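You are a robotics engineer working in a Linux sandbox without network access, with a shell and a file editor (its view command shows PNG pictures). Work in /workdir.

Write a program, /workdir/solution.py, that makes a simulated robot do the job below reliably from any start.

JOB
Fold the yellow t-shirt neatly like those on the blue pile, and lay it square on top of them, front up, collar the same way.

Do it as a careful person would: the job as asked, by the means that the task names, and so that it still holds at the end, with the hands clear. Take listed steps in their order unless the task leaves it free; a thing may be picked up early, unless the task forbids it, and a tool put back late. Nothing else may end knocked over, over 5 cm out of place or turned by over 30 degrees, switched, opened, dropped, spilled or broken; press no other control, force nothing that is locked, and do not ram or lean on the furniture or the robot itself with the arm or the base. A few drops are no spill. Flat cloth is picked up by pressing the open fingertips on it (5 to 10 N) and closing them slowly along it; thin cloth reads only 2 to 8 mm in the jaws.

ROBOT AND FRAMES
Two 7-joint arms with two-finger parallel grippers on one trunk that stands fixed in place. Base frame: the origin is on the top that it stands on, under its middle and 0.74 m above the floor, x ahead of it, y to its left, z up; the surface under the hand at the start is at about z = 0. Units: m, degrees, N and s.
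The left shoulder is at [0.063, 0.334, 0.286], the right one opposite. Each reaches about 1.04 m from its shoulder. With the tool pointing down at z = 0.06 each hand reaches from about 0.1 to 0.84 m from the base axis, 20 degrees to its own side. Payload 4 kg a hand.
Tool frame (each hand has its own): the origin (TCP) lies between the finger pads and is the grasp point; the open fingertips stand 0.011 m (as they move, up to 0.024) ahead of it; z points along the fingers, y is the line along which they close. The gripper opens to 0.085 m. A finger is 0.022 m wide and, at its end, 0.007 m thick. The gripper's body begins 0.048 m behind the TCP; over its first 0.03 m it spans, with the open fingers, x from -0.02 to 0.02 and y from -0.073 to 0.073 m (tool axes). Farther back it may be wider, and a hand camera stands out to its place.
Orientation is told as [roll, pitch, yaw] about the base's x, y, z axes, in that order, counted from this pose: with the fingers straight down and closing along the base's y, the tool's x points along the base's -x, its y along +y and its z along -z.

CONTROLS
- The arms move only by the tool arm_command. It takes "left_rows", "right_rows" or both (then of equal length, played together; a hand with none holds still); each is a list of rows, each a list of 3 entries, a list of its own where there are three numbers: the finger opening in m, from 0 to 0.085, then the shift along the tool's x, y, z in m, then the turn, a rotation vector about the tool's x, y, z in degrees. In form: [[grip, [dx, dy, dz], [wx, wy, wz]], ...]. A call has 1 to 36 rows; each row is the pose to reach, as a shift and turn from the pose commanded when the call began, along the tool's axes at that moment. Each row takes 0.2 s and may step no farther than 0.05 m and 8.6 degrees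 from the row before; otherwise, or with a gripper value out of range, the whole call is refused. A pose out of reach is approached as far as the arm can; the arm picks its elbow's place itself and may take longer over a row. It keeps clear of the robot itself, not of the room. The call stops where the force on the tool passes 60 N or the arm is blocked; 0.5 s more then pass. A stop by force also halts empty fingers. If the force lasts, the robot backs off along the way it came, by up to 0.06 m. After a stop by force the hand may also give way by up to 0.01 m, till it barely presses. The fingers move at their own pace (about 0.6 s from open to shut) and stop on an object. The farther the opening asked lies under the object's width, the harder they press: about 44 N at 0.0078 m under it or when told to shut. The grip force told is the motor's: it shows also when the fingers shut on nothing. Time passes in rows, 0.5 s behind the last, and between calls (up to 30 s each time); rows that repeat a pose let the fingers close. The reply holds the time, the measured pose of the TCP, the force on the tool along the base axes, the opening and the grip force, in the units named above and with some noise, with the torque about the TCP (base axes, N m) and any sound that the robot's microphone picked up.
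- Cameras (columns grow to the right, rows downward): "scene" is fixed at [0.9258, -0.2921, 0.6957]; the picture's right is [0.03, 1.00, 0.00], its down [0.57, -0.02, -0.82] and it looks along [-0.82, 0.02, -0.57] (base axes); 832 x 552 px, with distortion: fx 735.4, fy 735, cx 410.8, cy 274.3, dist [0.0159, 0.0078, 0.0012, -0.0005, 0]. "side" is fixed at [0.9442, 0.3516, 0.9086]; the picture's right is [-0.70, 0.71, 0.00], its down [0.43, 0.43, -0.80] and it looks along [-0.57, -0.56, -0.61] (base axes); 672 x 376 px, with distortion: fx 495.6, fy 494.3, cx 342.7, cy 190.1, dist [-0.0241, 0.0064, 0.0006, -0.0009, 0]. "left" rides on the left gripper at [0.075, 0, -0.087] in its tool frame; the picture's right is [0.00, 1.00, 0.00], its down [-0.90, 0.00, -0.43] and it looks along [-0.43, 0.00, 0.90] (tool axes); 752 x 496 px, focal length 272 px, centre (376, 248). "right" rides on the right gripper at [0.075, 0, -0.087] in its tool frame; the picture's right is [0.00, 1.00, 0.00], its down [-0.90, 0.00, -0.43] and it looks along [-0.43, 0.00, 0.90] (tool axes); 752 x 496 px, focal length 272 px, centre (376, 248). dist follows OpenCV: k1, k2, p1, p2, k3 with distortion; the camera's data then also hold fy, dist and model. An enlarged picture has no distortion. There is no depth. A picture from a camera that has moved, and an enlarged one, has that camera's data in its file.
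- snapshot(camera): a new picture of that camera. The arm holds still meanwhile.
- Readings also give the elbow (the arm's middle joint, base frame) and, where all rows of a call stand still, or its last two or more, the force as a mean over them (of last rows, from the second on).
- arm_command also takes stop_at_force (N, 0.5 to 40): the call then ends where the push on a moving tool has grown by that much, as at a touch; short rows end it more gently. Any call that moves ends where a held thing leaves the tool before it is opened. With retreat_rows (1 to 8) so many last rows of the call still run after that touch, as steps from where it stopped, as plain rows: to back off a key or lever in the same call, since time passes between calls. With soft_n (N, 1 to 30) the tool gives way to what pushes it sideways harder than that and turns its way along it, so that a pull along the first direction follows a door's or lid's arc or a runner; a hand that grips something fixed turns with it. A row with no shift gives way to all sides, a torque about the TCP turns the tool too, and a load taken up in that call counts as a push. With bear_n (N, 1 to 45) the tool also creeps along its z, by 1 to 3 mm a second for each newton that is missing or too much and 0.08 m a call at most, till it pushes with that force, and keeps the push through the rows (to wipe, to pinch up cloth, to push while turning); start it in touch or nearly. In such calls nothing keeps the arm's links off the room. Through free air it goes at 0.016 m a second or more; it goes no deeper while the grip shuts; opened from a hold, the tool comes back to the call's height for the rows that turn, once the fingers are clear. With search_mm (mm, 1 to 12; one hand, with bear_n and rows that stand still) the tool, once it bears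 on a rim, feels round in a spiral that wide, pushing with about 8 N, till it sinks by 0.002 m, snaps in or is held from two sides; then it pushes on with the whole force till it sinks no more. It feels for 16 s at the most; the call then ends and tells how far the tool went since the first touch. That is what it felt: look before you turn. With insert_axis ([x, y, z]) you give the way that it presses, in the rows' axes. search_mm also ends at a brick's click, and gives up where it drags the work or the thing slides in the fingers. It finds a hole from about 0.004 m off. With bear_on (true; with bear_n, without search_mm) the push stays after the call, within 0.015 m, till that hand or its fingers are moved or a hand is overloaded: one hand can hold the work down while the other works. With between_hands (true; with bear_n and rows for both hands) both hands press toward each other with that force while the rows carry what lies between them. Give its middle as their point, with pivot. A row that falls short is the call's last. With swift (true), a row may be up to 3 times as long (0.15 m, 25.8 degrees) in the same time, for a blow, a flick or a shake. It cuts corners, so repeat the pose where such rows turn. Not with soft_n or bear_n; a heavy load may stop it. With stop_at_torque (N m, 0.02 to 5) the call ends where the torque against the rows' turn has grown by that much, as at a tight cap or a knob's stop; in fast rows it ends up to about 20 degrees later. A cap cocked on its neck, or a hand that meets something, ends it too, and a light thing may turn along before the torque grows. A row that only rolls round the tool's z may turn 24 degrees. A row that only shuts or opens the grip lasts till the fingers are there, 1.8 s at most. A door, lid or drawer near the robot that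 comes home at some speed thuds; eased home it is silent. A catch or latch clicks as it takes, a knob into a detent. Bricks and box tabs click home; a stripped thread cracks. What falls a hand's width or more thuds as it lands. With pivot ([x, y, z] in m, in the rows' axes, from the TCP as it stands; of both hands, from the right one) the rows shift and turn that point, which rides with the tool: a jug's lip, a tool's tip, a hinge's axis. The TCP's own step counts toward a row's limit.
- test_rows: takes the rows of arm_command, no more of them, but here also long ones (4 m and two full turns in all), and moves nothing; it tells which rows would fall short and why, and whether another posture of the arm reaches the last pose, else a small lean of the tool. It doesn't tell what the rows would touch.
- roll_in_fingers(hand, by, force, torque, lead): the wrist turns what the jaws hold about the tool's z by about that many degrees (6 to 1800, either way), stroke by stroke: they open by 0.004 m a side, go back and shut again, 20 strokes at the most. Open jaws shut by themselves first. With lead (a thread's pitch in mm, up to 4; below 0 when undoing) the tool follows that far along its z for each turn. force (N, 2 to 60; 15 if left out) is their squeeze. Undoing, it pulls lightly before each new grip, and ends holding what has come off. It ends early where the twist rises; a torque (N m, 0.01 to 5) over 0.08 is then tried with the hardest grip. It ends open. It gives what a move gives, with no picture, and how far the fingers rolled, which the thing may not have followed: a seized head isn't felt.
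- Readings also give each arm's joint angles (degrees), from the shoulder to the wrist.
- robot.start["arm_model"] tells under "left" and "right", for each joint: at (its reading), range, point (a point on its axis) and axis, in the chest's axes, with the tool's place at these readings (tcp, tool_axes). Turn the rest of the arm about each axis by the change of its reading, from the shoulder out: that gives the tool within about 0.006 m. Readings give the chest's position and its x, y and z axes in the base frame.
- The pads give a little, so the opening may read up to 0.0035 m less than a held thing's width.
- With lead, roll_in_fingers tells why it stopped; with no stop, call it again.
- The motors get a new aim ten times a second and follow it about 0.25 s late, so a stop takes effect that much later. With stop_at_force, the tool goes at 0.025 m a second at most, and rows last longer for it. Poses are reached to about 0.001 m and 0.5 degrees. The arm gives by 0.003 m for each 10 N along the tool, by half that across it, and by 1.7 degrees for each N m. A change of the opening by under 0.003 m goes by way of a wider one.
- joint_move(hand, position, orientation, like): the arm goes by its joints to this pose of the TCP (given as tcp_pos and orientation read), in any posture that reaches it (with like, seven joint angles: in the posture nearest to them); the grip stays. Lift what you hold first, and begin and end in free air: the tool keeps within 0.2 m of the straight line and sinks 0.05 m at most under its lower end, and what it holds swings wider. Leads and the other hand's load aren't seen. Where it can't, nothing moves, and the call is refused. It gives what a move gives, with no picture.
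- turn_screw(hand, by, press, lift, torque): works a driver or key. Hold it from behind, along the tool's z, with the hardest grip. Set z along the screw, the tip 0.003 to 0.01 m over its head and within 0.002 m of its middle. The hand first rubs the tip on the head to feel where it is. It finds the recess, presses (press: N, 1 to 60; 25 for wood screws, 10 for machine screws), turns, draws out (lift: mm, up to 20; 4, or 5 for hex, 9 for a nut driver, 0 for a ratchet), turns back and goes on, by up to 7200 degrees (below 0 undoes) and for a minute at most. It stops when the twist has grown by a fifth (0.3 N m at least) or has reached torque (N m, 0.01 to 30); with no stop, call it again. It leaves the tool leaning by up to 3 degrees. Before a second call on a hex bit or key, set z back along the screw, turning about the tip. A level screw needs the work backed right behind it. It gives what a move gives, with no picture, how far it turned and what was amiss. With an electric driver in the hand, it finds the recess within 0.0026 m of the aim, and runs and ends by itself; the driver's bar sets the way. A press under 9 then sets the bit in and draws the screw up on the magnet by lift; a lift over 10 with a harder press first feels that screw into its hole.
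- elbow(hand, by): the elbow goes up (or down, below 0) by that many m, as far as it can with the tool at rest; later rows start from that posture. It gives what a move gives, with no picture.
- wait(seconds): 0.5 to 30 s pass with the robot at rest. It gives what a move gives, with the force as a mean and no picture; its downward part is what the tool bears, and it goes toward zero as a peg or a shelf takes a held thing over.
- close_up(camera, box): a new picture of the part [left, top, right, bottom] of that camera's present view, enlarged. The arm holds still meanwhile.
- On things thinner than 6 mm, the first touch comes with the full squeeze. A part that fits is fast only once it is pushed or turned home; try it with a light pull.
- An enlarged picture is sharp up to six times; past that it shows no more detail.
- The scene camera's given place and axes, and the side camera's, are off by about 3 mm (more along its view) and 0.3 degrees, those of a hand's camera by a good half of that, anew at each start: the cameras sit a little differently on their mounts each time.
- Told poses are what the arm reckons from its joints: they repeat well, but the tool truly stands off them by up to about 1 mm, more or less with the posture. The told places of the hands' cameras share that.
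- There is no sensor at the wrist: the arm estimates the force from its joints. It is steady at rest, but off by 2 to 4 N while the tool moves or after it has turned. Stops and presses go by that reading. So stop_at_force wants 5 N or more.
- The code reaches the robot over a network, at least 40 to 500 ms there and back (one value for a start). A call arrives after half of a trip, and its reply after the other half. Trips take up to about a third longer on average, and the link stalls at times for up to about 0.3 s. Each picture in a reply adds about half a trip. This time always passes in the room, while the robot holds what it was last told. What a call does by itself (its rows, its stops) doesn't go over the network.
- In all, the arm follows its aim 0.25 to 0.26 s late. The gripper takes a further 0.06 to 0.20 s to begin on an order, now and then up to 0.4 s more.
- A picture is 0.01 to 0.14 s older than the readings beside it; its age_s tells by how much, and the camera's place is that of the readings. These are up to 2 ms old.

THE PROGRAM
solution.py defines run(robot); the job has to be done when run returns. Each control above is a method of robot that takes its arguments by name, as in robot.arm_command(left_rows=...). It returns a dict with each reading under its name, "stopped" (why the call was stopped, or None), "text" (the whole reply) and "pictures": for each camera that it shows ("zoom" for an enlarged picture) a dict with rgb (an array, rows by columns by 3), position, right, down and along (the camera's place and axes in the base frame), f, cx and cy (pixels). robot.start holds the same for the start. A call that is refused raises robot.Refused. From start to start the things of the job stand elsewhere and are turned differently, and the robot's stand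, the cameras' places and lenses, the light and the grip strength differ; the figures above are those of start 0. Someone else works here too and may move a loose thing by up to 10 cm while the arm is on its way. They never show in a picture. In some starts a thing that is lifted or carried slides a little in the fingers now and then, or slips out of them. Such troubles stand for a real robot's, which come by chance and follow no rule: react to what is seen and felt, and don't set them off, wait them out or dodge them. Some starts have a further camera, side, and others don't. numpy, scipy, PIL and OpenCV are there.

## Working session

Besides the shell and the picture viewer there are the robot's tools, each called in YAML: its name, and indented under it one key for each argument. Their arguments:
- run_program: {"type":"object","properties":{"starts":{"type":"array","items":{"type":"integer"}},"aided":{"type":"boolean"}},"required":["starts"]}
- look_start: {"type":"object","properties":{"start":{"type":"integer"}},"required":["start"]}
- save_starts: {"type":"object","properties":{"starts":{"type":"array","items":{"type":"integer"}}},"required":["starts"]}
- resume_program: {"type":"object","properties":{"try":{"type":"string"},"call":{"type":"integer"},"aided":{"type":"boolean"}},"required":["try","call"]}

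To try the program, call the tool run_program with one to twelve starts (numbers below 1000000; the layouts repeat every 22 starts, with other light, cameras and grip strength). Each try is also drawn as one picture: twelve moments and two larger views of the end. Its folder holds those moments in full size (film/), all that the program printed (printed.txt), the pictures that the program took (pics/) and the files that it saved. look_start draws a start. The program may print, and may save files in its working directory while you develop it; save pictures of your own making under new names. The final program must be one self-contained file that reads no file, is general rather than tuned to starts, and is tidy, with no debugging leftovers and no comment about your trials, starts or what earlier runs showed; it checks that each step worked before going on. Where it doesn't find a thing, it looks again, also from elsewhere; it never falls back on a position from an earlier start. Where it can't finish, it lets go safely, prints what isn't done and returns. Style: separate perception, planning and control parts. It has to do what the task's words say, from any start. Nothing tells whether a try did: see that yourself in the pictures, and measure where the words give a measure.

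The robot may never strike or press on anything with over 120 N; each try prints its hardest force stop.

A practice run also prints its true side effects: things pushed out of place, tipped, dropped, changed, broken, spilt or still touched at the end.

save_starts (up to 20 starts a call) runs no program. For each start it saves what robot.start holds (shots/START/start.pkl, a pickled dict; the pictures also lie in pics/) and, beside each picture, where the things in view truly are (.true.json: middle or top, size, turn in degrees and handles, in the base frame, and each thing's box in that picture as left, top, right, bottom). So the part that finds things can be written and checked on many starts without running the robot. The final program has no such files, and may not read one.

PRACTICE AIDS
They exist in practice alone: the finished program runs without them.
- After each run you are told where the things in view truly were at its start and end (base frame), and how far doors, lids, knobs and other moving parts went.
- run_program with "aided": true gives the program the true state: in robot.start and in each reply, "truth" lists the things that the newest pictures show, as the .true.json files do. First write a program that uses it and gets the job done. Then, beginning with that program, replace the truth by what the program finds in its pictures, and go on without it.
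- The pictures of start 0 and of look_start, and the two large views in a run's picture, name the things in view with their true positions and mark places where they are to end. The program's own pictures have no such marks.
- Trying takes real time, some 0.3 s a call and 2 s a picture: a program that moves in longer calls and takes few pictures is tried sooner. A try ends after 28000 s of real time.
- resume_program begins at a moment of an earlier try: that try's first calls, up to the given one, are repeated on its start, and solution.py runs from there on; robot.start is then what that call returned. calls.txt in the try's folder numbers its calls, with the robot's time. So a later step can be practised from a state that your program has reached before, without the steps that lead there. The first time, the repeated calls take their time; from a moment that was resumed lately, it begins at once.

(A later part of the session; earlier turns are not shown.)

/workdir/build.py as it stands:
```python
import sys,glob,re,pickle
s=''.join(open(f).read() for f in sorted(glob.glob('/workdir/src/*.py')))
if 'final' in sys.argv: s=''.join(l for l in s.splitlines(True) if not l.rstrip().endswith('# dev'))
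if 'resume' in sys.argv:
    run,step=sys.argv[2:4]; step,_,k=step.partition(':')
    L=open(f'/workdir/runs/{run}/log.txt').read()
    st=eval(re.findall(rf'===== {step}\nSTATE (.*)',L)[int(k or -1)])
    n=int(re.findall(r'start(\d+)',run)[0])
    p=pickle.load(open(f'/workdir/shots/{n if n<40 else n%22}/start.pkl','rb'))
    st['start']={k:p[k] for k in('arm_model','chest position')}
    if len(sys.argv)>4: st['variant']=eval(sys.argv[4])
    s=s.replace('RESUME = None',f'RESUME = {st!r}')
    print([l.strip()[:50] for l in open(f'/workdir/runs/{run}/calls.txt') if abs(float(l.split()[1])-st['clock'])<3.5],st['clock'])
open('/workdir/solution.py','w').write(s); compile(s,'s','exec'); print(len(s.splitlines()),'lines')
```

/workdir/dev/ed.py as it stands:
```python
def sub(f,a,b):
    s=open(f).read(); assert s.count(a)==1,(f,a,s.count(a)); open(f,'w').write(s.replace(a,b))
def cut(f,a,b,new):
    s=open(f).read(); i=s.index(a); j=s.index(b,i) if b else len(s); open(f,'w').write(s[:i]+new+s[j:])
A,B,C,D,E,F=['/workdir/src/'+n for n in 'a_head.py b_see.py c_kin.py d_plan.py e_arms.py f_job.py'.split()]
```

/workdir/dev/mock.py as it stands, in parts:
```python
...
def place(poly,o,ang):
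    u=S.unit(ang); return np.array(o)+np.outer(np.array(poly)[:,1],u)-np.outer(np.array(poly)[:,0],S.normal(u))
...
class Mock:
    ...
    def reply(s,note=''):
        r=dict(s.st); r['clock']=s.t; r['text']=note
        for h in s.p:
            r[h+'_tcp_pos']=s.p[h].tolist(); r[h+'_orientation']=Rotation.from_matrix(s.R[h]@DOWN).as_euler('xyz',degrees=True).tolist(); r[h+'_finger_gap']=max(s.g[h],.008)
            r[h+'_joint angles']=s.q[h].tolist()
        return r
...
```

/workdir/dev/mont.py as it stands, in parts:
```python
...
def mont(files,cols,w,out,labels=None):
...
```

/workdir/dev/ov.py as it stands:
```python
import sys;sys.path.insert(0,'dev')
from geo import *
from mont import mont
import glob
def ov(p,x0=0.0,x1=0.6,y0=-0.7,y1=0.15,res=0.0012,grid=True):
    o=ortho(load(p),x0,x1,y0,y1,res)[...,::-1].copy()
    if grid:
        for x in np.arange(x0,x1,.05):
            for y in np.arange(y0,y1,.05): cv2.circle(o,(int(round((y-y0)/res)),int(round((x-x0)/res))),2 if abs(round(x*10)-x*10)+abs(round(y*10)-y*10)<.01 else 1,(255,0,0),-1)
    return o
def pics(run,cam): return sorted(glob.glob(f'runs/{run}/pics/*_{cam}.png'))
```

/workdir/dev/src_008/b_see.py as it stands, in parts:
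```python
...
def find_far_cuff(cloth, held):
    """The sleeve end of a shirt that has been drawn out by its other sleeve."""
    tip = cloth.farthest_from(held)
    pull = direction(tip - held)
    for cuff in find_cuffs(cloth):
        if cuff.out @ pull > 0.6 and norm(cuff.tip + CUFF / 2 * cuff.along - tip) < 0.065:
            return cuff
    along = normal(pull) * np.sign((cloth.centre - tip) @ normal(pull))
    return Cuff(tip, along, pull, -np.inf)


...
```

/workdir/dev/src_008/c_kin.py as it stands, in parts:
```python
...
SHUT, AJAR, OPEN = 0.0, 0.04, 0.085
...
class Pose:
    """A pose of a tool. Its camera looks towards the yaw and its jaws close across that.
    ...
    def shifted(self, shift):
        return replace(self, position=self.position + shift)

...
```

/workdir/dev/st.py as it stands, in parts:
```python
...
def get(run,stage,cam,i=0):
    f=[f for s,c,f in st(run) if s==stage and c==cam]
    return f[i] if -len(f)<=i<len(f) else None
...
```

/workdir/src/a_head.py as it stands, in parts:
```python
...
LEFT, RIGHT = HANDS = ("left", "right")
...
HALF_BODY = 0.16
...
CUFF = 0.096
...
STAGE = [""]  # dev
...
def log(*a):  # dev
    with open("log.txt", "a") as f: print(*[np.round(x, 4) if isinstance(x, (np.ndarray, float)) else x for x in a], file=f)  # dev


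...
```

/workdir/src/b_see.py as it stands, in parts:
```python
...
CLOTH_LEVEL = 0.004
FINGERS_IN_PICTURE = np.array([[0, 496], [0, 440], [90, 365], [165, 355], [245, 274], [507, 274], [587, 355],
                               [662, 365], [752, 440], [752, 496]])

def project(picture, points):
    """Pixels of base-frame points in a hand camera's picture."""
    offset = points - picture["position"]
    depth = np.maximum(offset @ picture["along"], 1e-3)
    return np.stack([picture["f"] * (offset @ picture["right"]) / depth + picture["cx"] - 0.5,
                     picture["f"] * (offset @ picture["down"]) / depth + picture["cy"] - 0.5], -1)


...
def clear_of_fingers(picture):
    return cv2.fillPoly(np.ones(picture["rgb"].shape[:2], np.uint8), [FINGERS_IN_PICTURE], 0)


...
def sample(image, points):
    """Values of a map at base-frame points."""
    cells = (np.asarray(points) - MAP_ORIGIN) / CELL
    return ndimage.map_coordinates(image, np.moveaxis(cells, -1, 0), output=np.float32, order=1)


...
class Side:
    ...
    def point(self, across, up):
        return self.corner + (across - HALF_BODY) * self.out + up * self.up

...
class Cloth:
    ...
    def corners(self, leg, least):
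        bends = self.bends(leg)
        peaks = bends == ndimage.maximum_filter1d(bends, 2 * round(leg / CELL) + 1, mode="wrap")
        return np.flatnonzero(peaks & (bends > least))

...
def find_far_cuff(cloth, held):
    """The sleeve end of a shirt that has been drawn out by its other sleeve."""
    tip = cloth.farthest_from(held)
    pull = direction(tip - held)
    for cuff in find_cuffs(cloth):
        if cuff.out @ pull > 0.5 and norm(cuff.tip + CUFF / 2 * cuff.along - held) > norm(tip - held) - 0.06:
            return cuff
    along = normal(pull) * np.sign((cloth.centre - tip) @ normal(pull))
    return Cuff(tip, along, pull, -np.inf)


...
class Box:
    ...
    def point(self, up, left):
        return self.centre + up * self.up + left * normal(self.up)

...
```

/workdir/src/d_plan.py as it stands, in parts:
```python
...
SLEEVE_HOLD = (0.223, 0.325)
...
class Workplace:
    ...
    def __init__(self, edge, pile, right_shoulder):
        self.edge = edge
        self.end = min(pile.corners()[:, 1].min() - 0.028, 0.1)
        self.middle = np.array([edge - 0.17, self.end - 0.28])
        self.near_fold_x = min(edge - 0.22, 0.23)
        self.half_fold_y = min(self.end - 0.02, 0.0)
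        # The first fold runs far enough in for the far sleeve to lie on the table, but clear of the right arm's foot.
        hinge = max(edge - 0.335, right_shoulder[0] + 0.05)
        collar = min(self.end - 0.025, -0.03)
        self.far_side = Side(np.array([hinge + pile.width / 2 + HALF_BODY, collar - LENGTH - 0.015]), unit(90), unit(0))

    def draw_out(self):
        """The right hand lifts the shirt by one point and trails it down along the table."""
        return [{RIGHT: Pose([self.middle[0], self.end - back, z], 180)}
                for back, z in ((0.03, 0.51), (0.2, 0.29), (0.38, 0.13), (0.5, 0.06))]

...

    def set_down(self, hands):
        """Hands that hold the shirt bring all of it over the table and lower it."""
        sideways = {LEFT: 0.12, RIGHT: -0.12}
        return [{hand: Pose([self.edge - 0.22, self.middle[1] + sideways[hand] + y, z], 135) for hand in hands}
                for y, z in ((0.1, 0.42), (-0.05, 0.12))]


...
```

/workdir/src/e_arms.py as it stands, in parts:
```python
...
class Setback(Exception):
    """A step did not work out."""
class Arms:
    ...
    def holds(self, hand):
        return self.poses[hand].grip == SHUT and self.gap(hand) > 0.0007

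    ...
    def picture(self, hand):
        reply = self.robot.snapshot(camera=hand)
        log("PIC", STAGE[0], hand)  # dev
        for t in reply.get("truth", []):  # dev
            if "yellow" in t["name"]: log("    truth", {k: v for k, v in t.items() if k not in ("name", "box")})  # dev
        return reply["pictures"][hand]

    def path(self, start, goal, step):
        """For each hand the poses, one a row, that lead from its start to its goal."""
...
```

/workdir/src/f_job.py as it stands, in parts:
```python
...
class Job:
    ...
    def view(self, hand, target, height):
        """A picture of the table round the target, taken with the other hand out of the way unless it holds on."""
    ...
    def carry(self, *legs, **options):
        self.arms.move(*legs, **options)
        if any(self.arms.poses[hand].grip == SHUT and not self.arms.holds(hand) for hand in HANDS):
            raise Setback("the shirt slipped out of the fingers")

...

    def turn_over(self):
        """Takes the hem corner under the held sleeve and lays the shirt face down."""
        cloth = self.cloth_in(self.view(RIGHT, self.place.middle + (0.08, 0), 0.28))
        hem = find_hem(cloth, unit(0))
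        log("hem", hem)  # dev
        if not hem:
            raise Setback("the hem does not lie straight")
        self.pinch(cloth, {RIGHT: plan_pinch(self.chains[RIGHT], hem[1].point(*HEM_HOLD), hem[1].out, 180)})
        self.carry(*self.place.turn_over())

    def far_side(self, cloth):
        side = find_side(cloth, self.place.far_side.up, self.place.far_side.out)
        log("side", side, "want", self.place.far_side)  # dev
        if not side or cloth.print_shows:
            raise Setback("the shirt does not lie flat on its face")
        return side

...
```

View /workdir/dev/m2.png

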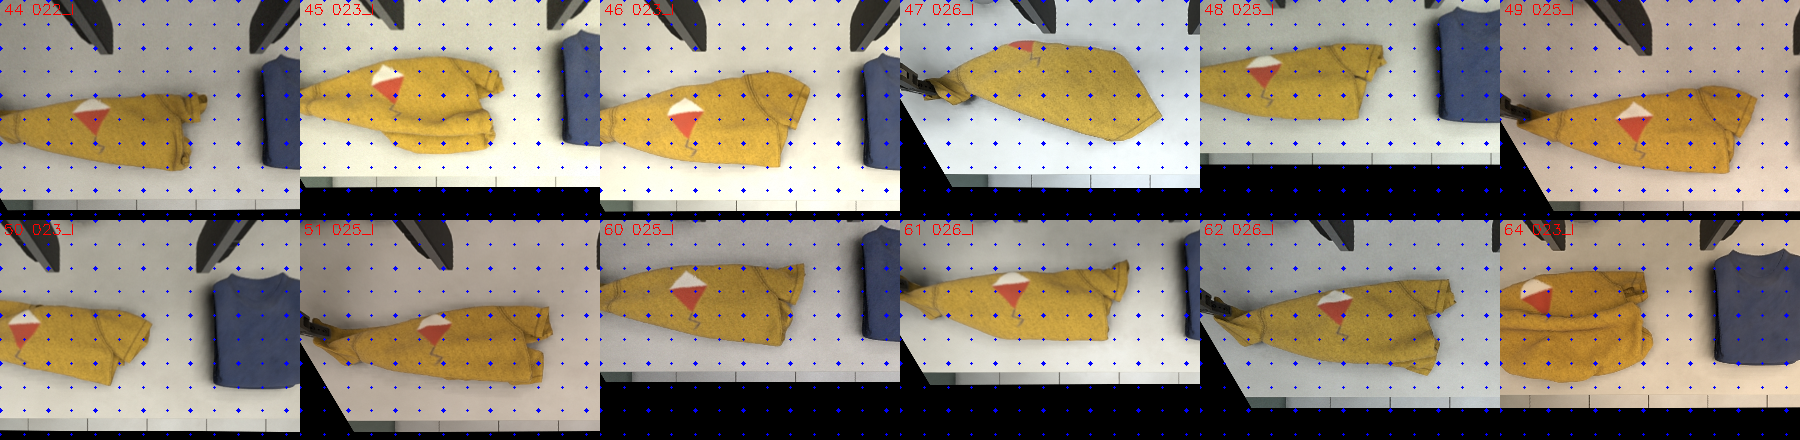

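View /workdir/dev/m.png

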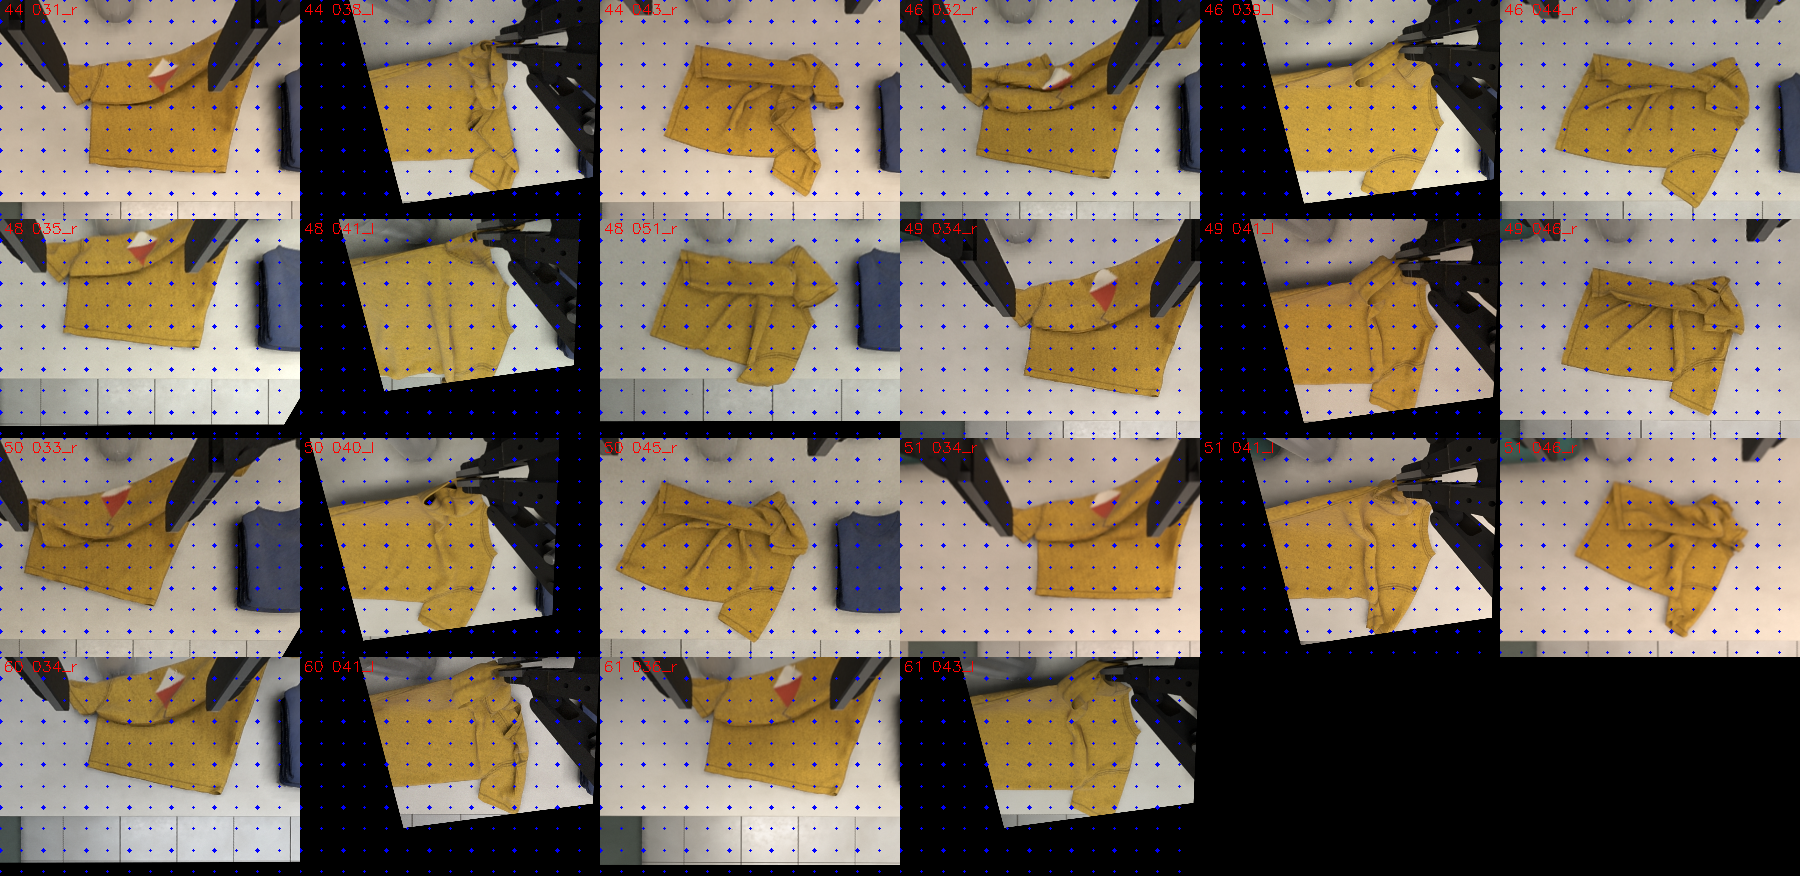

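View /workdir/runs/010_start49/film.png

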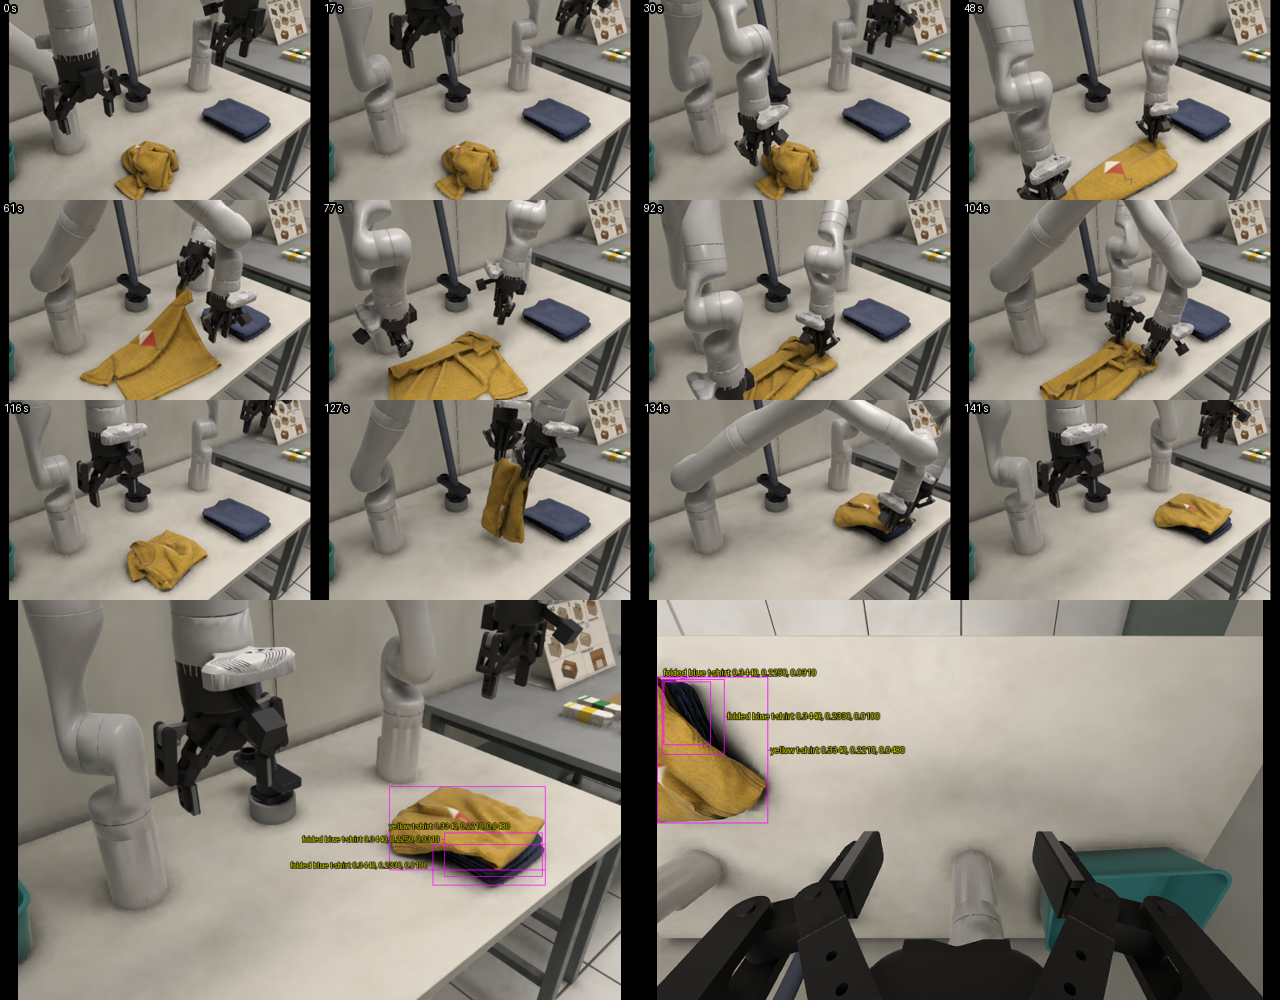

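```bash
cd /workdir; grep -A2 -E "^\[(spread/(pinch rows 6|carry)|take_sleeve/carry)" runs/010_start45/log.txt | cut -c1-120; for s in 60 61 64; do grep -v -E "truth|STATE|PIC" runs/010_start$s/log.txt | tail -7 | cut -c1-300; done; grep -v -E "STATE|PIC" runs/010_start49/log.txt | sed -n '/= fold_in_half/,$p' | grep -A2 -E "pinch rows|carry|^strip|^bundle|^result" | cut -c1-170 | grep -v truth; cat runs/00[3-8]*/log.txt runs/00[3-5]*/printed.txt 2>/dev/null | grep -oE "gap -?0\.00[01][0-9]*|gap -?0\.0 " | sort | uniq -c
```

```text
[take_sleeve/carry rows 29] t=35.7 wall=377
    l [0.36  0.282 0.33 ] yaw 180 [0. 0.] F [2.0, -4.5, 1.5] gap 0.0852 0.1 q [ 16  -1   8 103   0  78  -9] err 0.0005
    r [ 0.3   -0.498  0.06 ] yaw 180 [0. 0.] F [-1.6, 1.9, 1.6] gap 0.0044 6.1 q [-39  26  -4 134   5  20  30] err 0.001
--
[spread/pinch rows 6] t=44.1 wall=574
    l [ 0.306 -0.088  0.026] yaw 182 [0. 0.] F [2.4, -8.0, 5.0] gap 0.0008 25.9 q [ 55  45  -6  98   7  37 -67] err 0.00
    r [ 0.3   -0.498  0.06 ] yaw 180 [0. 0.] F [-1.3, 1.4, 1.3] gap 0.0044 6.2 q [-39  26  -4 134   5  20  30] err 0.001
[spread/carry rows 21] t=49.1 wall=690
    l [ 0.199 -0.067  0.2  ] yaw 180 [  0. -28.] F [2.2, -6.6, 1.1] gap 0.0004 24.4 q [ 39  11 -25 126 -22  20 -44] err 
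    r [ 0.199 -0.486  0.201] yaw 180 [0. 0.] F [-0.7, 1.9, 1.4] gap 0.0044 6.3 q [-43  -5   6 134   0  52  49] err 0.001
side Side(corner=array([ 0.349, -0.381]), up=array([-0.089,  0.996]), out=array([0.996, 0.089])) want Side(corner=array([ 0.364, -0.455]), up=array([0., 1.]), out=array([1., 0.]))
drag -0.0155 -0.0423
[fold_near_side/carry rows 11] t=64.7 wall=1050
    l [ 0.069 -0.076  0.132] yaw 65 [ -5. -10.] F [0.4, 0.4, 4.5] gap 0.0041 40.7 q [ 80  22  -6 119  -7  30   6] err 0.1606
    r [ 0.111 -0.395  0.092] yaw 95 [-27.  15.] F [-0.2, -6.5, -0.4] gap 0.0024 40.9 q [-45  27  14 142  -7  44 -18] err 0.0673
    NOTE ["right hand out of reach, approached as far as the arm can: row 4 (row 4: the arm would meet the robot's body; short by 0.027 m and 6.0 degrees)"]
Setback in fold_near_side: a move ended early (out of reach).
side Side(corner=array([ 0.354, -0.378]), up=array([0., 1.]), out=array([ 1., -0.])) want Side(corner=array([ 0.362, -0.455]), up=array([0., 1.]), out=array([1., 0.]))
drag -0.0078 -0.0078
[fold_near_side/carry rows 12] t=79.6 wall=1103
    l [ 0.104 -0.065  0.144] yaw 60 [ -5. -10.] F [-2.7, 0.2, -3.1] gap 0.0035 7.6 q [ 69  18 -10 122 -10  28  18] err 0.1714
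    r [ 0.123 -0.383  0.1  ] yaw 90 [-29.   8.] F [0.5, -0.2, -1.3] gap 0.0032 32.9 q [-36  24   1 142   1  45 -52] err 0.0763
    NOTE ["right hand out of reach, approached as far as the arm can: row 4 (row 4: the arm would meet the robot's body; short by 0.015 m and 4.0 degrees)"]
Setback in fold_near_side: a move ended early (out of reach).
hem [Side(corner=array([ 0.255, -0.454]), up=array([-0.993,  0.117]), out=array([-0.117, -0.993])), Side(corner=array([ 0.248, -0.154]), up=array([-0.993,  0.117]), out=array([0.117, 0.993]))]
pinch {'right': Pinch(point=array([ 0.226, -0.166]), out=83.2567413466999, yaw=173.25674134669987, lean=array([-5.958,  0.705]), level=0.0, opening=0.04)}
[turn_over/pinch rows 7] t=61.2 wall=820
    l [ 0.189 -0.163  0.195] yaw 180 [  0. -28.] F [-13.9, 7.7, -5.2] gap 0.0036 31.6 q [ 55  21 -19 113  -6  21 -66] err 0.0123
    r [ 0.242 -0.179  0.135] yaw 173 [-6.  1.] F [11.4, -7.3, 2.3] gap 0.0399 0.0 q [  3  14 -34 133   3  41 -46] err 0.0219
    NOTE ['right hand out of reach, approached as far as the arm can: row 7 (row 7: the arm would meet the other arm; short by 0.018 m and 1.0 degrees)']
Setback in turn_over: a move ended early (out of reach).
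strip Box(centre=array([ 0.335, -0.231]), up=array([-0.071,  0.997]), length=0.36177260832699815, width=0.1740593168383012, height=0.0) [0.017 0.019 0.02  0.009]
pinch {'left': Pinch(point=array([ 0.258, -0.083]), out=94.07331401064103, yaw=184.073314010641, lean=array([ 9.688, -9.335]), level=0.0015, opening=0.05), 'right': Pinch
[fold_in_half/pinch rows 7] t=100.6 wall=1231
    l [ 0.257 -0.081  0.128] yaw 184 [10. -9.] F [-1.0, 3.7, 1.4] gap 0.0504 0.1 q [ 71  26   4 113   7  29 -77] err 0.0005
    r [ 0.392 -0.07   0.127] yaw 184 [ -8. -11.] F [1.7, -0.1, 1.0] gap 0.05 0.0 q [ 33  37 -11  93  10  65 -44] err 0.0003
--
[fold_in_half/pinch rows 6] t=103.9 wall=1262
    l [ 0.258 -0.081  0.029] yaw 184 [10. -9.] F [-0.3, 2.0, 6.6] gap 0.0044 43.6 q [ 72  38   6 118   7  11 -78] err 0.0025
    r [ 0.392 -0.07   0.028] yaw 184 [ -8. -11.] F [0.3, -0.2, 0.9] gap 0.0044 43.7 q [ 33  47 -11  97  13  52 -47] err 0.0007
[fold_in_half/carry rows 12] t=107.2 wall=1300
    l [ 0.255 -0.075  0.192] yaw 184 [ 9. -3.] F [-1.4, 4.7, 0.4] gap 0.0044 43.4 q [ 68  22  -1 103  10  49 -80] err 0.0006
    r [ 0.393 -0.066  0.192] yaw 184 [-9. -1.] F [0.5, -0.2, -1.1] gap 0.0044 44.2 q [ 25  29 -15  93   2  67 -36] err 0.0006
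--
[fold_in_half/carry rows 6] t=109.4 wall=1327
    l [ 0.262 -0.173  0.052] yaw 184 [  9. -19.] F [0.4, 3.1, 2.8] gap 0.0044 43.9 q [ 69  40   0 110   9  10 -81] err 0.0012
    r [ 0.401 -0.171  0.054] yaw 184 [-9. -1.] F [0.5, -0.5, 0.8] gap 0.0044 43.6 q [ 14  38 -12 110   7  42 -26] err 0.0007
--
bundle Box(centre=array([ 0.323, -0.118]), up=array([-0.064,  0.998]), length=0.23130749349416815, width=0.18922870999048355, height=0.0) [0.003 0.017 0.018 0.005]
pinch {'left': Pinch(point=array([ 0.248, -0.031]), out=93.65658973930901, yaw=183.65658973930903, lean=array([ 9.619, -9.406]), level=0.0015, opening=0.04), 'right': Pin
[lay_on_pile/pinch rows 8] t=122.0 wall=1367
    l [ 0.246 -0.029  0.127] yaw 184 [10. -9.] F [0.2, 2.5, 1.6] gap 0.04 0.1 q [ 62  21  -6 122  17  26 -84] err 0.0005
    r [ 0.388 -0.005  0.129] yaw 184 [ -8. -11.] F [2.1, -1.0, 0.2] gap 0.0404 0.1 q [ 33  43 -21  83  15  71 -54] err 0.0013
--
[lay_on_pile/pinch rows 6] t=124.2 wall=1386
    l [ 0.248 -0.032  0.031] yaw 184 [10. -9.] F [-0.8, 1.8, 8.7] gap 0.0056 43.7 q [ 70  35   5 127  22   5 -91] err 0.0046
    r [ 0.39  -0.006  0.03 ] yaw 184 [ -8. -11.] F [0.4, -0.5, 6.2] gap 0.006 43.4 q [ 35  51 -18  87  18  58 -56] err 0.0035
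[lay_on_pile/carry rows 8] t=127.3 wall=1442
    l [0.242 0.014 0.307] yaw 161 [  5. -12.] F [-0.9, 2.0, -0.4] gap 0.0052 43.1 q [ 44   0 -14 108  -3  59 -38] err 0.0004
    r [ 0.386 -0.02   0.306] yaw 161 [-12.  -6.] F [1.2, -0.1, 0.2] gap 0.006 43.5 q [ 32  31 -17  68   4  95 -67] err 0.0018
--
[lay_on_pile/carry rows 25] t=134.4 wall=1553
    l [0.431 0.305 0.079] yaw 92 [-10.  -9.] F [-1.3, 1.3, 3.4] gap 0.0052 43.2 q [ 19  37  33 110 -34  54 122] err 0.0007
    r [0.45  0.159 0.077] yaw 92 [-10.   9.] F [1.5, 0.7, 0.8] gap 0.0056 43.9 q [  41   56   -8   61   -7   64 -130] err 0.0009
--
result [0.013 0.001 0.024 0.007] Box(centre=array([0.34 , 0.221]), up=array([-0.993, -0.117]), length=0.23301159591723125, width=0.20200221371006982, height=0.0) True
    144 gap 0.0 
      3 gap 0.0019
```

```bash
cd /workdir; python3 -c "
import sys; sys.path.insert(0,'dev')
from st import *
r='010_start49'
ims=[ov(get(r,'fold_in_half','right',0),.1,.56,-.5,.1),get(r,'fold_in_half','scene',0),ov(get(r,'lay_on_pile','right',0),.1,.56,-.4,.2),get(r,'lay_on_pile','scene',1),ov(get(r,'check','left',0),.1,.56,-.08,.52),get(r,'fold_near_side','left',0)]
mont(ims,3,560,'dev/m.png')
"
```

```text
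(no output)
```

View /workdir/dev/m.png

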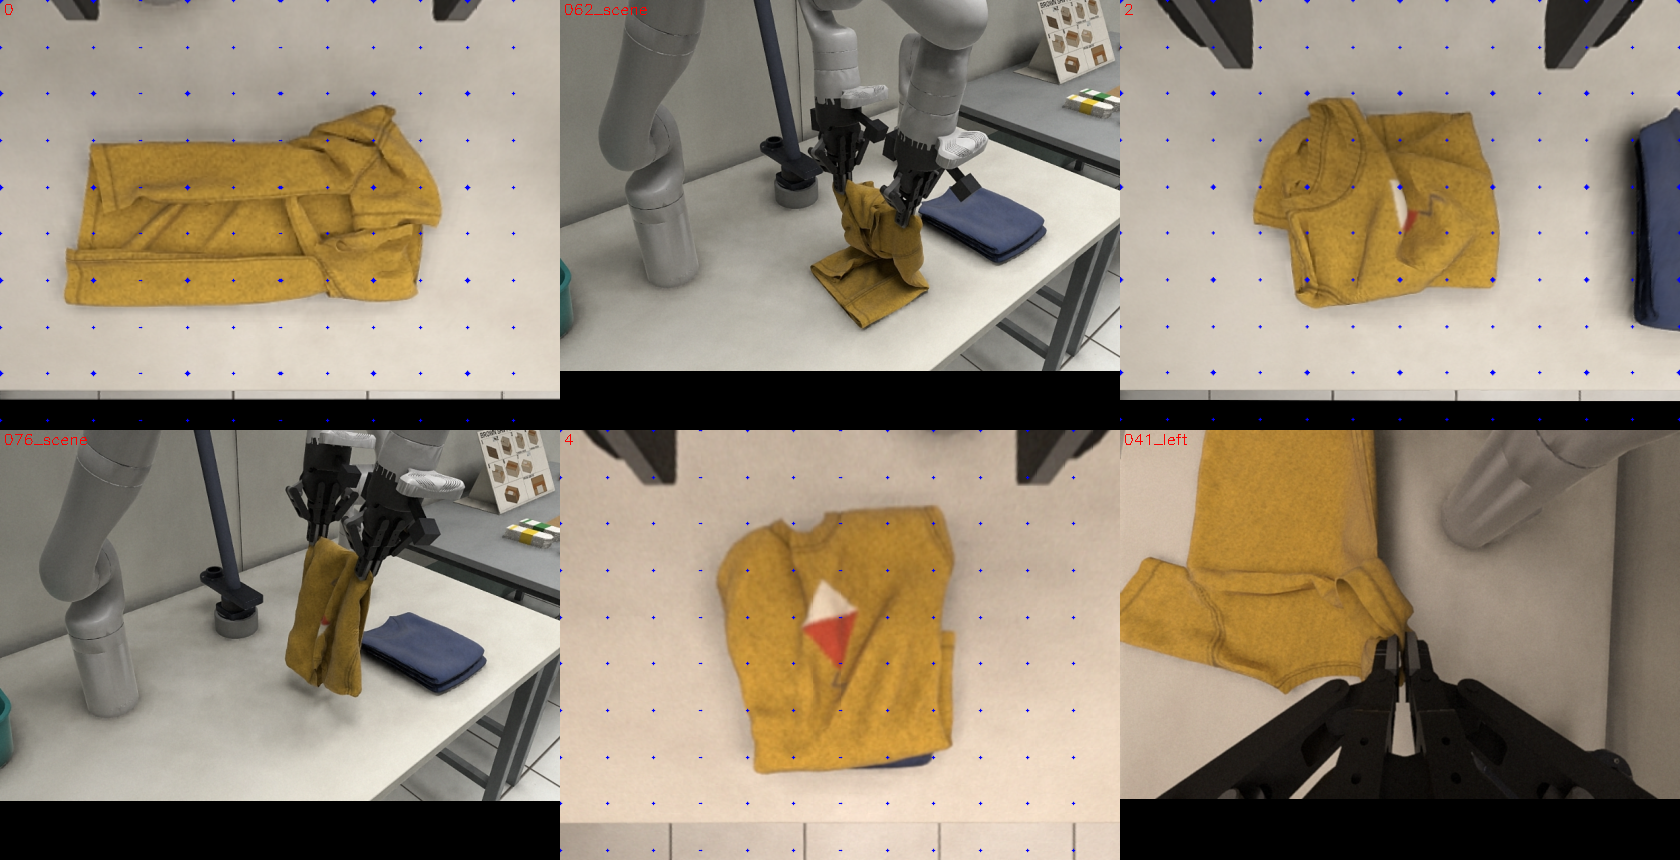

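```bash
cd /workdir; python3 - <<'EOF'
import sys; sys.path.insert(0,'/workdir/dev')
from ed import *
cut(B,'FINGERS_IN_PICTURE =','\n\ndef project','''OPEN_FINGERS = np.array([[0, 496], [0, 440], [90, 365], [165, 355], [245, 274], [507, 274], [587, 355],
                         [662, 365], [752, 440], [752, 496]])
SHUT_FINGERS = np.array([[60, 496], [290, 345], [333, 335], [345, 262], [407, 262], [419, 335], [462, 345], [692, 496]])
''')
sub(B,'''    return cv2.fillPoly(np.ones(picture["rgb"].shape[:2], np.uint8), [FINGERS_IN_PICTURE], 0)''','''    fingers = SHUT_FINGERS if picture.get("shut") else OPEN_FINGERS
    return cv2.fillPoly(np.ones(picture["rgb"].shape[:2], np.uint8), [fingers], 0)''')
sub(B,'''        return np.flatnonzero(peaks & (bends > least))''','''        in_view = sample(ndimage.minimum_filter(self.view.seen, 9), self.outline) > 0.5
        return np.flatnonzero(peaks & (bends > least) & in_view)''')
sub(B,'''        if cuff.out @ pull > 0.5 and norm(cuff.tip + CUFF / 2 * cuff.along - held) > norm(tip - held) - 0.06:''','''        if cuff.out @ pull > 0.6 and norm(cuff.tip + CUFF / 2 * cuff.along - tip) < 0.065:''')
sub(E,'return reply["pictures"][hand]','return {**reply["pictures"][hand], "shut": hand in HANDS and self.poses[hand].grip == SHUT}')
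sub(E,'> 0.0007','> 0.0002')
sub(D,'collar = min(self.end - 0.025, -0.03)','collar = min(self.end - 0.025, -0.055)')
sub(D,'((0.03, 0.51), (0.2, 0.29)','((0.03, 0.56), (0.03, 0.56), (0.05, 0.5), (0.2, 0.29)')
cut(D,'    def turn_over(self):','    def set_down','''    def turn_over(self, span=0.3, rise=-0.04, lean=0, high=0.22):
        """Hanging from one side, at first with its collar low, the shirt is drawn in over the table's edge."""
        def leg(x, z, hem_rise):
            sleeve = np.array([x, goal[1] + 0.14 * (x - goal[0]), z])
            offset = np.array([ahead, -np.sqrt(span ** 2 - ahead ** 2 - hem_rise ** 2), hem_rise])
            return {LEFT: Pose(sleeve, 98, SHUT, (-12 if x < 0.25 else 0, lean)), RIGHT: Pose(sleeve + offset, 98)}

        ahead = 0.065 + 0.6 * (rise + 0.04)
        goal = self.far_side.point(HALF_BODY - 0.25, SLEEVE_HOLD[1])
        lift = {LEFT: Pose([self.edge - 0.2, self.end - 0.04, 0.36], 150, SHUT, (0, -20)),
                RIGHT: Pose([self.edge - 0.02, self.end - 0.26, 0.3], 135)}
        return [lift, leg(self.edge + 0.02, 0.44, 0.03), leg(self.edge + 0.05, high + 0.02, 0.14), leg(self.edge + 0.02, high + 0.02, rise),
                leg(self.edge - 0.12, high, rise), leg(goal[0], 0.186, rise)]

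''')
sub(F,'''        if not hem:
''','''        if not hem or norm(hem[1].corner - self.arms.poses[LEFT].position[:2]) < 0.13:
''')
sub(F,'''        self.carry(*self.place.turn_over())
''','''        import itertools  # dev
        V = list(itertools.product((0.265, 0.283, 0.3), (-0.07, -0.03, 0.01), (0, -28), (0.22, 0.13)))  # dev
        for i, k in enumerate(np.random.default_rng(int(self.pile.length * 1e7)).permutation(len(V))[:4]):  # dev
            log("TRIAL", V[k]); legs = self.place.turn_over(*V[k])  # dev
            if i: legs[0] = {h: self.arms.poses[h].shifted([0.15, 0, 0.2]) for h in HANDS}  # dev
            self.carry(*legs); STAGE[0] = "trial"; self.arms.picture(LEFT); self.arms.picture(RIGHT)  # dev
        raise Setback("done")  # dev
        self.carry(*self.place.turn_over())
''')
EOF
python3 build.py; python3 dev/mock.py 0 4 6 17
```

```text
1173 lines
Setback in turn_over: done.
0 t=82 {}
Setback in turn_over: done.
4 t=84 {}
Setback in turn_over: done.
6 t=83 {}
Setback in turn_over: done.
17 t=85 {}
```

run_program:
  starts: [47,52,53,54,55,56,57,58,59,60,63,64]
  aided: true

```text
start 47: the program ran to its end; ended at 70 s after 28 calls; force stops 0; side effects: te shirt is still touched; picture: runs/011_start47/film.png
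truly, at the start (base frame, m): yellow t-shirt middle [0.292, -0.099, 0.035], its own corners (two of the hem, then the upper outer ends) [[0.334, -0.079, 0.003], [0.293, -0.086, 0.001], [0.225, -0.046, 0.001], [0.344, -0.19, 0.001]], the middle of its top edge [0.246, -0.13, 0.007], 21% lying open
truly, at the end (base frame, m): yellow t-shirt middle [0.224, -0.163, 0.027], its own corners (two of the hem, then the upper outer ends) [[0.301, -0.136, 0.01], [0.215, 0.036, 0.165], [0.383, -0.066, 0.001], [0.178, -0.395, 0.001]], the middle of its top edge [0.275, -0.291, 0.002], 44% lying open; folded blue t-shirt middle [0.289, 0.275, 0.031], turned 91.0 degrees; folded blue t-shirt middle [0.29, 0.283, 0.01], turned 89.0 degrees
Setback in turn_over: the hem does not lie straight.

start 52: the program ran to its end; ended at 98 s after 42 calls; force stops 0; side effects: te shirt is still touched; picture: runs/011_start52/film.png
truly, at the start (base frame, m): yellow t-shirt middle [0.346, 0.007, 0.035], its own corners (two of the hem, then the upper outer ends) [[0.392, 0.004, 0.003], [0.353, 0.018, 0.001], [0.314, 0.086, 0.001], [0.347, -0.098, 0.001]], the middle of its top edge [0.291, 0.003, 0.007], 21% lying open; folded blue t-shirt middle [0.339, 0.325, 0.031], turned 91.0 degrees; folded blue t-shirt middle [0.34, 0.334, 0.01], turned 89.0 degrees
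truly, at the end (base frame, m): yellow t-shirt middle [0.293, -0.257, 0.046], its own corners (two of the hem, then the upper outer ends) [[0.433, -0.473, 0.002], [0.268, -0.465, 0.145], [0.186, -0.168, 0.174], [0.504, -0.13, 0.008]], the middle of its top edge [0.242, -0.094, 0.002], 62% lying open; teal basin middle [0.0, -0.57, 0.05], turned 94.0 degrees
Setback in turn_over: done.

start 53: the program ran to its end; ended at 65 s after 28 calls; force stops 0; side effects: te shirt is still touched; picture: runs/011_start53/film.png
truly, at the start (base frame, m): yellow t-shirt middle [0.298, -0.066, 0.035], its own corners (two of the hem, then the upper outer ends) [[0.339, -0.044, 0.003], [0.298, -0.053, 0.001], [0.228, -0.017, 0.001], [0.355, -0.154, 0.001]], the middle of its top edge [0.254, -0.1, 0.006], 20% lying open; folded blue t-shirt middle [0.289, 0.275, 0.031], turned 91.0 degrees; folded blue t-shirt middle [0.29, 0.283, 0.01], turned 89.0 degrees
truly, at the end (base frame, m): yellow t-shirt middle [0.204, -0.065, 0.054], its own corners (two of the hem, then the upper outer ends) [[0.206, -0.008, 0.075], [0.24, 0.037, 0.102], [0.21, 0.027, 0.19], [0.246, -0.302, 0.005]], the middle of its top edge [0.219, -0.064, 0.015], 22% lying open; folded blue t-shirt middle [0.289, 0.275, 0.031], turned 91.0 degrees; folded blue t-shirt middle [0.29, 0.283, 0.01], turned 89.0 degrees
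Setback in turn_over: the shirt is not where it should be.

start 54: the program ran to its end; ended at 83 s after 40 calls; force stops 0; side effects: te shirt is still touched; picture: runs/011_start54/film.png
truly, at the start (base frame, m): yellow t-shirt middle [0.323, -0.243, 0.035], its own corners (two of the hem, then the upper outer ends) [[0.369, -0.249, 0.003], [0.331, -0.233, 0.001], [0.296, -0.162, 0.001], [0.317, -0.348, 0.001]], the middle of its top edge [0.268, -0.244, 0.007], 21% lying open; folded blue t-shirt middle [0.289, 0.175, 0.031], turned 91.0 degrees
truly, at the end (base frame, m): yellow t-shirt middle [0.268, -0.258, 0.045], its own corners (two of the hem, then the upper outer ends) [[0.4, -0.488, 0.002], [0.239, -0.422, 0.184], [0.13, -0.152, 0.153], [0.482, -0.14, -0.002]], the middle of its top edge [0.225, -0.082, 0.002], 67% lying open; folded blue t-shirt middle [0.289, 0.175, 0.031], turned 91.0 degrees; folded blue t-shirt middle [0.29, 0.183, 0.01], turned 89.0 degrees
Setback in turn_over: done.

start 55: the program ran to its end; ended at 59 s after 25 calls; force stops 0; side effects: te shirt is still touched; picture: runs/011_start55/film.png
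truly, at the start (base frame, m): yellow t-shirt middle [0.322, -0.395, 0.035], its own corners (two of the hem, then the upper outer ends) [[0.368, -0.395, 0.003], [0.328, -0.383, 0.001], [0.286, -0.317, 0.001], [0.328, -0.499, 0.001]], the middle of its top edge [0.267, -0.402, 0.007], 21% lying open; folded blue t-shirt middle [0.339, 0.025, 0.031], turned 91.0 degrees; folded blue t-shirt middle [0.34, 0.034, 0.01], turned 89.0 degrees
truly, at the end (base frame, m): yellow t-shirt middle [0.263, -0.328, 0.039], its own corners (two of the hem, then the upper outer ends) [[0.328, -0.307, 0.006], [0.278, -0.172, 0.167], [0.366, -0.192, 0.001], [0.281, -0.577, 0.005]], the middle of its top edge [0.304, -0.436, 0.002], 34% lying open; folded blue t-shirt middle [0.339, 0.025, 0.031], turned 91.0 degrees; folded blue t-shirt middle [0.34, 0.034, 0.01], turned 89.0 degrees
Setback in turn_over: the hem does not lie straight.

start 56: the program ran to its end; ended at 89 s after 40 calls; force stops 0; side effects: te shirt is still touched; picture: runs/011_start56/film.png
truly, at the start (base frame, m): yellow t-shirt middle [0.388, -0.247, 0.035], its own corners (two of the hem, then the upper outer ends) [[0.433, -0.235, 0.003], [0.391, -0.234, 0.001], [0.332, -0.182, 0.001], [0.421, -0.346, 0.001]], the middle of its top edge [0.337, -0.268, 0.007], 21% lying open; folded blue t-shirt middle [0.339, 0.075, 0.031], turned 91.0 degrees; folded blue t-shirt middle [0.34, 0.083, 0.01], turned 89.0 degrees
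truly, at the end (base frame, m): yellow t-shirt middle [0.323, -0.253, 0.03], its own corners (two of the hem, then the upper outer ends) [[0.459, -0.479, 0.004], [0.237, -0.441, 0.1], [0.183, -0.171, 0.158], [0.538, -0.135, -0.021]], the middle of its top edge [0.298, -0.075, 0.002], 75% lying open; folded blue t-shirt middle [0.339, 0.075, 0.031], turned 91.0 degrees; folded blue t-shirt middle [0.34, 0.083, 0.01], turned 89.0 degrees
Setback in turn_over: done.

start 57: the program ran to its end; ended at 56 s after 26 calls; force stops 0; side effects: te shirt is still touched; picture: runs/011_start57/film.png
truly, at the start (base frame, m): yellow t-shirt middle [0.317, -0.266, 0.035], its own corners (two of the hem, then the upper outer ends) [[0.356, -0.243, 0.003], [0.316, -0.253, 0.001], [0.245, -0.219, 0.001], [0.376, -0.352, 0.001]], the middle of its top edge [0.274, -0.301, 0.007], 21% lying open; folded blue t-shirt middle [0.289, 0.075, 0.031], turned 91.0 degrees; folded blue t-shirt middle [0.29, 0.083, 0.01], turned 89.0 degrees
truly, at the end (base frame, m): yellow t-shirt middle [0.215, -0.314, 0.025], its own corners (two of the hem, then the upper outer ends) [[0.295, -0.263, 0.017], [0.175, -0.124, 0.168], [0.417, -0.232, 0.005], [0.175, -0.532, 0.005]], the middle of its top edge [0.296, -0.458, 0.002], 56% lying open; folded blue t-shirt middle [0.289, 0.075, 0.031], turned 91.0 degrees; folded blue t-shirt middle [0.29, 0.083, 0.01], turned 89.0 degrees
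Setback in turn_over: the hem does not lie straight.

start 58: the program ran to its end; ended at 92 s after 42 calls; force stops 0; side effects: te shirt is still touched; picture: runs/011_start58/film.png
truly, at the start (base frame, m): yellow t-shirt middle [0.276, -0.174, 0.035], its own corners (two of the hem, then the upper outer ends) [[0.323, -0.174, 0.003], [0.283, -0.162, 0.001], [0.239, -0.097, 0.001], [0.284, -0.278, 0.001]], the middle of its top edge [0.222, -0.182, 0.007], 21% lying open; folded blue t-shirt middle [0.339, 0.225, 0.031], turned 91.0 degrees
truly, at the end (base frame, m): yellow t-shirt middle [0.309, -0.255, 0.045], its own corners (two of the hem, then the upper outer ends) [[0.442, -0.483, 0.003], [0.289, -0.42, 0.185], [0.188, -0.168, 0.172], [0.518, -0.139, 0.003]], the middle of its top edge [0.265, -0.081, 0.002], 64% lying open; teal basin middle [0.0, -0.67, 0.05], turned 94.0 degrees; folded blue t-shirt middle [0.339, 0.225, 0.031], turned 91.0 degrees
Setback in turn_over: done.

start 59: the program ran to its end; ended at 89 s after 40 calls; force stops 0; side effects: te shirt is still touched; picture: runs/011_start59/film.png
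truly, at the start (base frame, m): yellow t-shirt middle [0.277, -0.287, 0.035], its own corners (two of the hem, then the upper outer ends) [[0.322, -0.276, 0.003], [0.28, -0.274, 0.001], [0.223, -0.221, 0.001], [0.309, -0.387, 0.001]], the middle of its top edge [0.225, -0.308, 0.007], 20% lying open; folded blue t-shirt middle [0.289, 0.125, 0.031], turned 91.0 degrees; folded blue t-shirt middle [0.29, 0.133, 0.01], turned 89.0 degrees
truly, at the end (base frame, m): yellow t-shirt middle [0.264, -0.231, 0.05], its own corners (two of the hem, then the upper outer ends) [[0.403, -0.447, 0.01], [0.24, -0.424, 0.184], [0.129, -0.156, 0.157], [0.484, -0.116, 0.006]], the middle of its top edge [0.248, -0.131, 0.02], 60% lying open; folded blue t-shirt middle [0.289, 0.125, 0.031], turned 91.0 degrees; folded blue t-shirt middle [0.29, 0.133, 0.01], turned 89.0 degrees
Setback in turn_over: done.

start 60: the program ran to its end; ended at 90 s after 42 calls; force stops 0; side effects: te shirt is still touched; picture: runs/011_start60/film.png
truly, at the start (base frame, m): yellow t-shirt middle [0.286, -0.278, 0.035], its own corners (two of the hem, then the upper outer ends) [[0.331, -0.268, 0.003], [0.29, -0.265, 0.001], [0.233, -0.211, 0.001], [0.316, -0.378, 0.001]], the middle of its top edge [0.234, -0.298, 0.007], 21% lying open; folded blue t-shirt middle [0.239, 0.125, 0.031], turned 91.0 degrees
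truly, at the end (base frame, m): yellow t-shirt middle [0.239, -0.269, 0.046], its own corners (two of the hem, then the upper outer ends) [[0.376, -0.498, 0.006], [0.212, -0.457, 0.179], [0.11, -0.163, 0.17], [0.441, -0.158, -0.018]], the middle of its top edge [0.2, -0.086, 0.002], 65% lying open; folded blue t-shirt middle [0.239, 0.125, 0.031], turned 91.0 degrees; folded blue t-shirt middle [0.24, 0.133, 0.01], turned 89.0 degrees
Setback in turn_over: done.

start 63: the program ran to its end; ended at 100 s after 40 calls; force stops 0; side effects: te shirt is still touched; picture: runs/011_start63/film.png
truly, at the start (base frame, m): yellow t-shirt middle [0.334, -0.217, 0.035], its own corners (two of the hem, then the upper outer ends) [[0.38, -0.225, 0.003], [0.343, -0.207, 0.001], [0.311, -0.135, 0.001], [0.324, -0.322, 0.001]], the middle of its top edge [0.279, -0.216, 0.007], 20% lying open; folded blue t-shirt middle [0.339, 0.125, 0.031], turned 91.0 degrees; folded blue t-shirt middle [0.34, 0.134, 0.01], turned 89.0 degrees
truly, at the end (base frame, m): yellow t-shirt middle [0.307, -0.243, 0.031], its own corners (two of the hem, then the upper outer ends) [[0.449, -0.467, 0.003], [0.245, -0.444, 0.091], [0.181, -0.138, 0.166], [0.532, -0.122, 0.0]], the middle of its top edge [0.277, -0.061, 0.002], 74% lying open; folded blue t-shirt middle [0.339, 0.125, 0.031], turned 91.0 degrees; folded blue t-shirt middle [0.34, 0.134, 0.01], turned 89.0 degrees; teal basin middle [0.0, -0.77, 0.05], turned 94.0 degrees
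Setback in turn_over: done.

start 64: the program ran to its end; ended at 98 s after 40 calls; force stops 0; side effects: te shirt is still touched; picture: runs/011_start64/film.png
truly, at the start (base frame, m): yellow t-shirt middle [0.308, -0.371, 0.035], its own corners (two of the hem, then the upper outer ends) [[0.354, -0.374, 0.003], [0.315, -0.36, 0.001], [0.275, -0.292, 0.001], [0.31, -0.476, 0.001]], the middle of its top edge [0.253, -0.376, 0.007], 21% lying open; folded blue t-shirt middle [0.289, 0.025, 0.031], turned 91.0 degrees; folded blue t-shirt middle [0.29, 0.033, 0.01], turned 89.0 degrees
truly, at the end (base frame, m): yellow t-shirt middle [0.255, -0.287, 0.043], its own corners (two of the hem, then the upper outer ends) [[0.387, -0.508, 0.007], [0.221, -0.492, 0.134], [0.144, -0.203, 0.145], [0.482, -0.179, 0.004]], the middle of its top edge [0.226, -0.112, 0.002], 68% lying open; folded blue t-shirt middle [0.289, 0.025, 0.031], turned 91.0 degrees; folded blue t-shirt middle [0.29, 0.033, 0.01], turned 89.0 degrees
Setback in turn_over: done.
```

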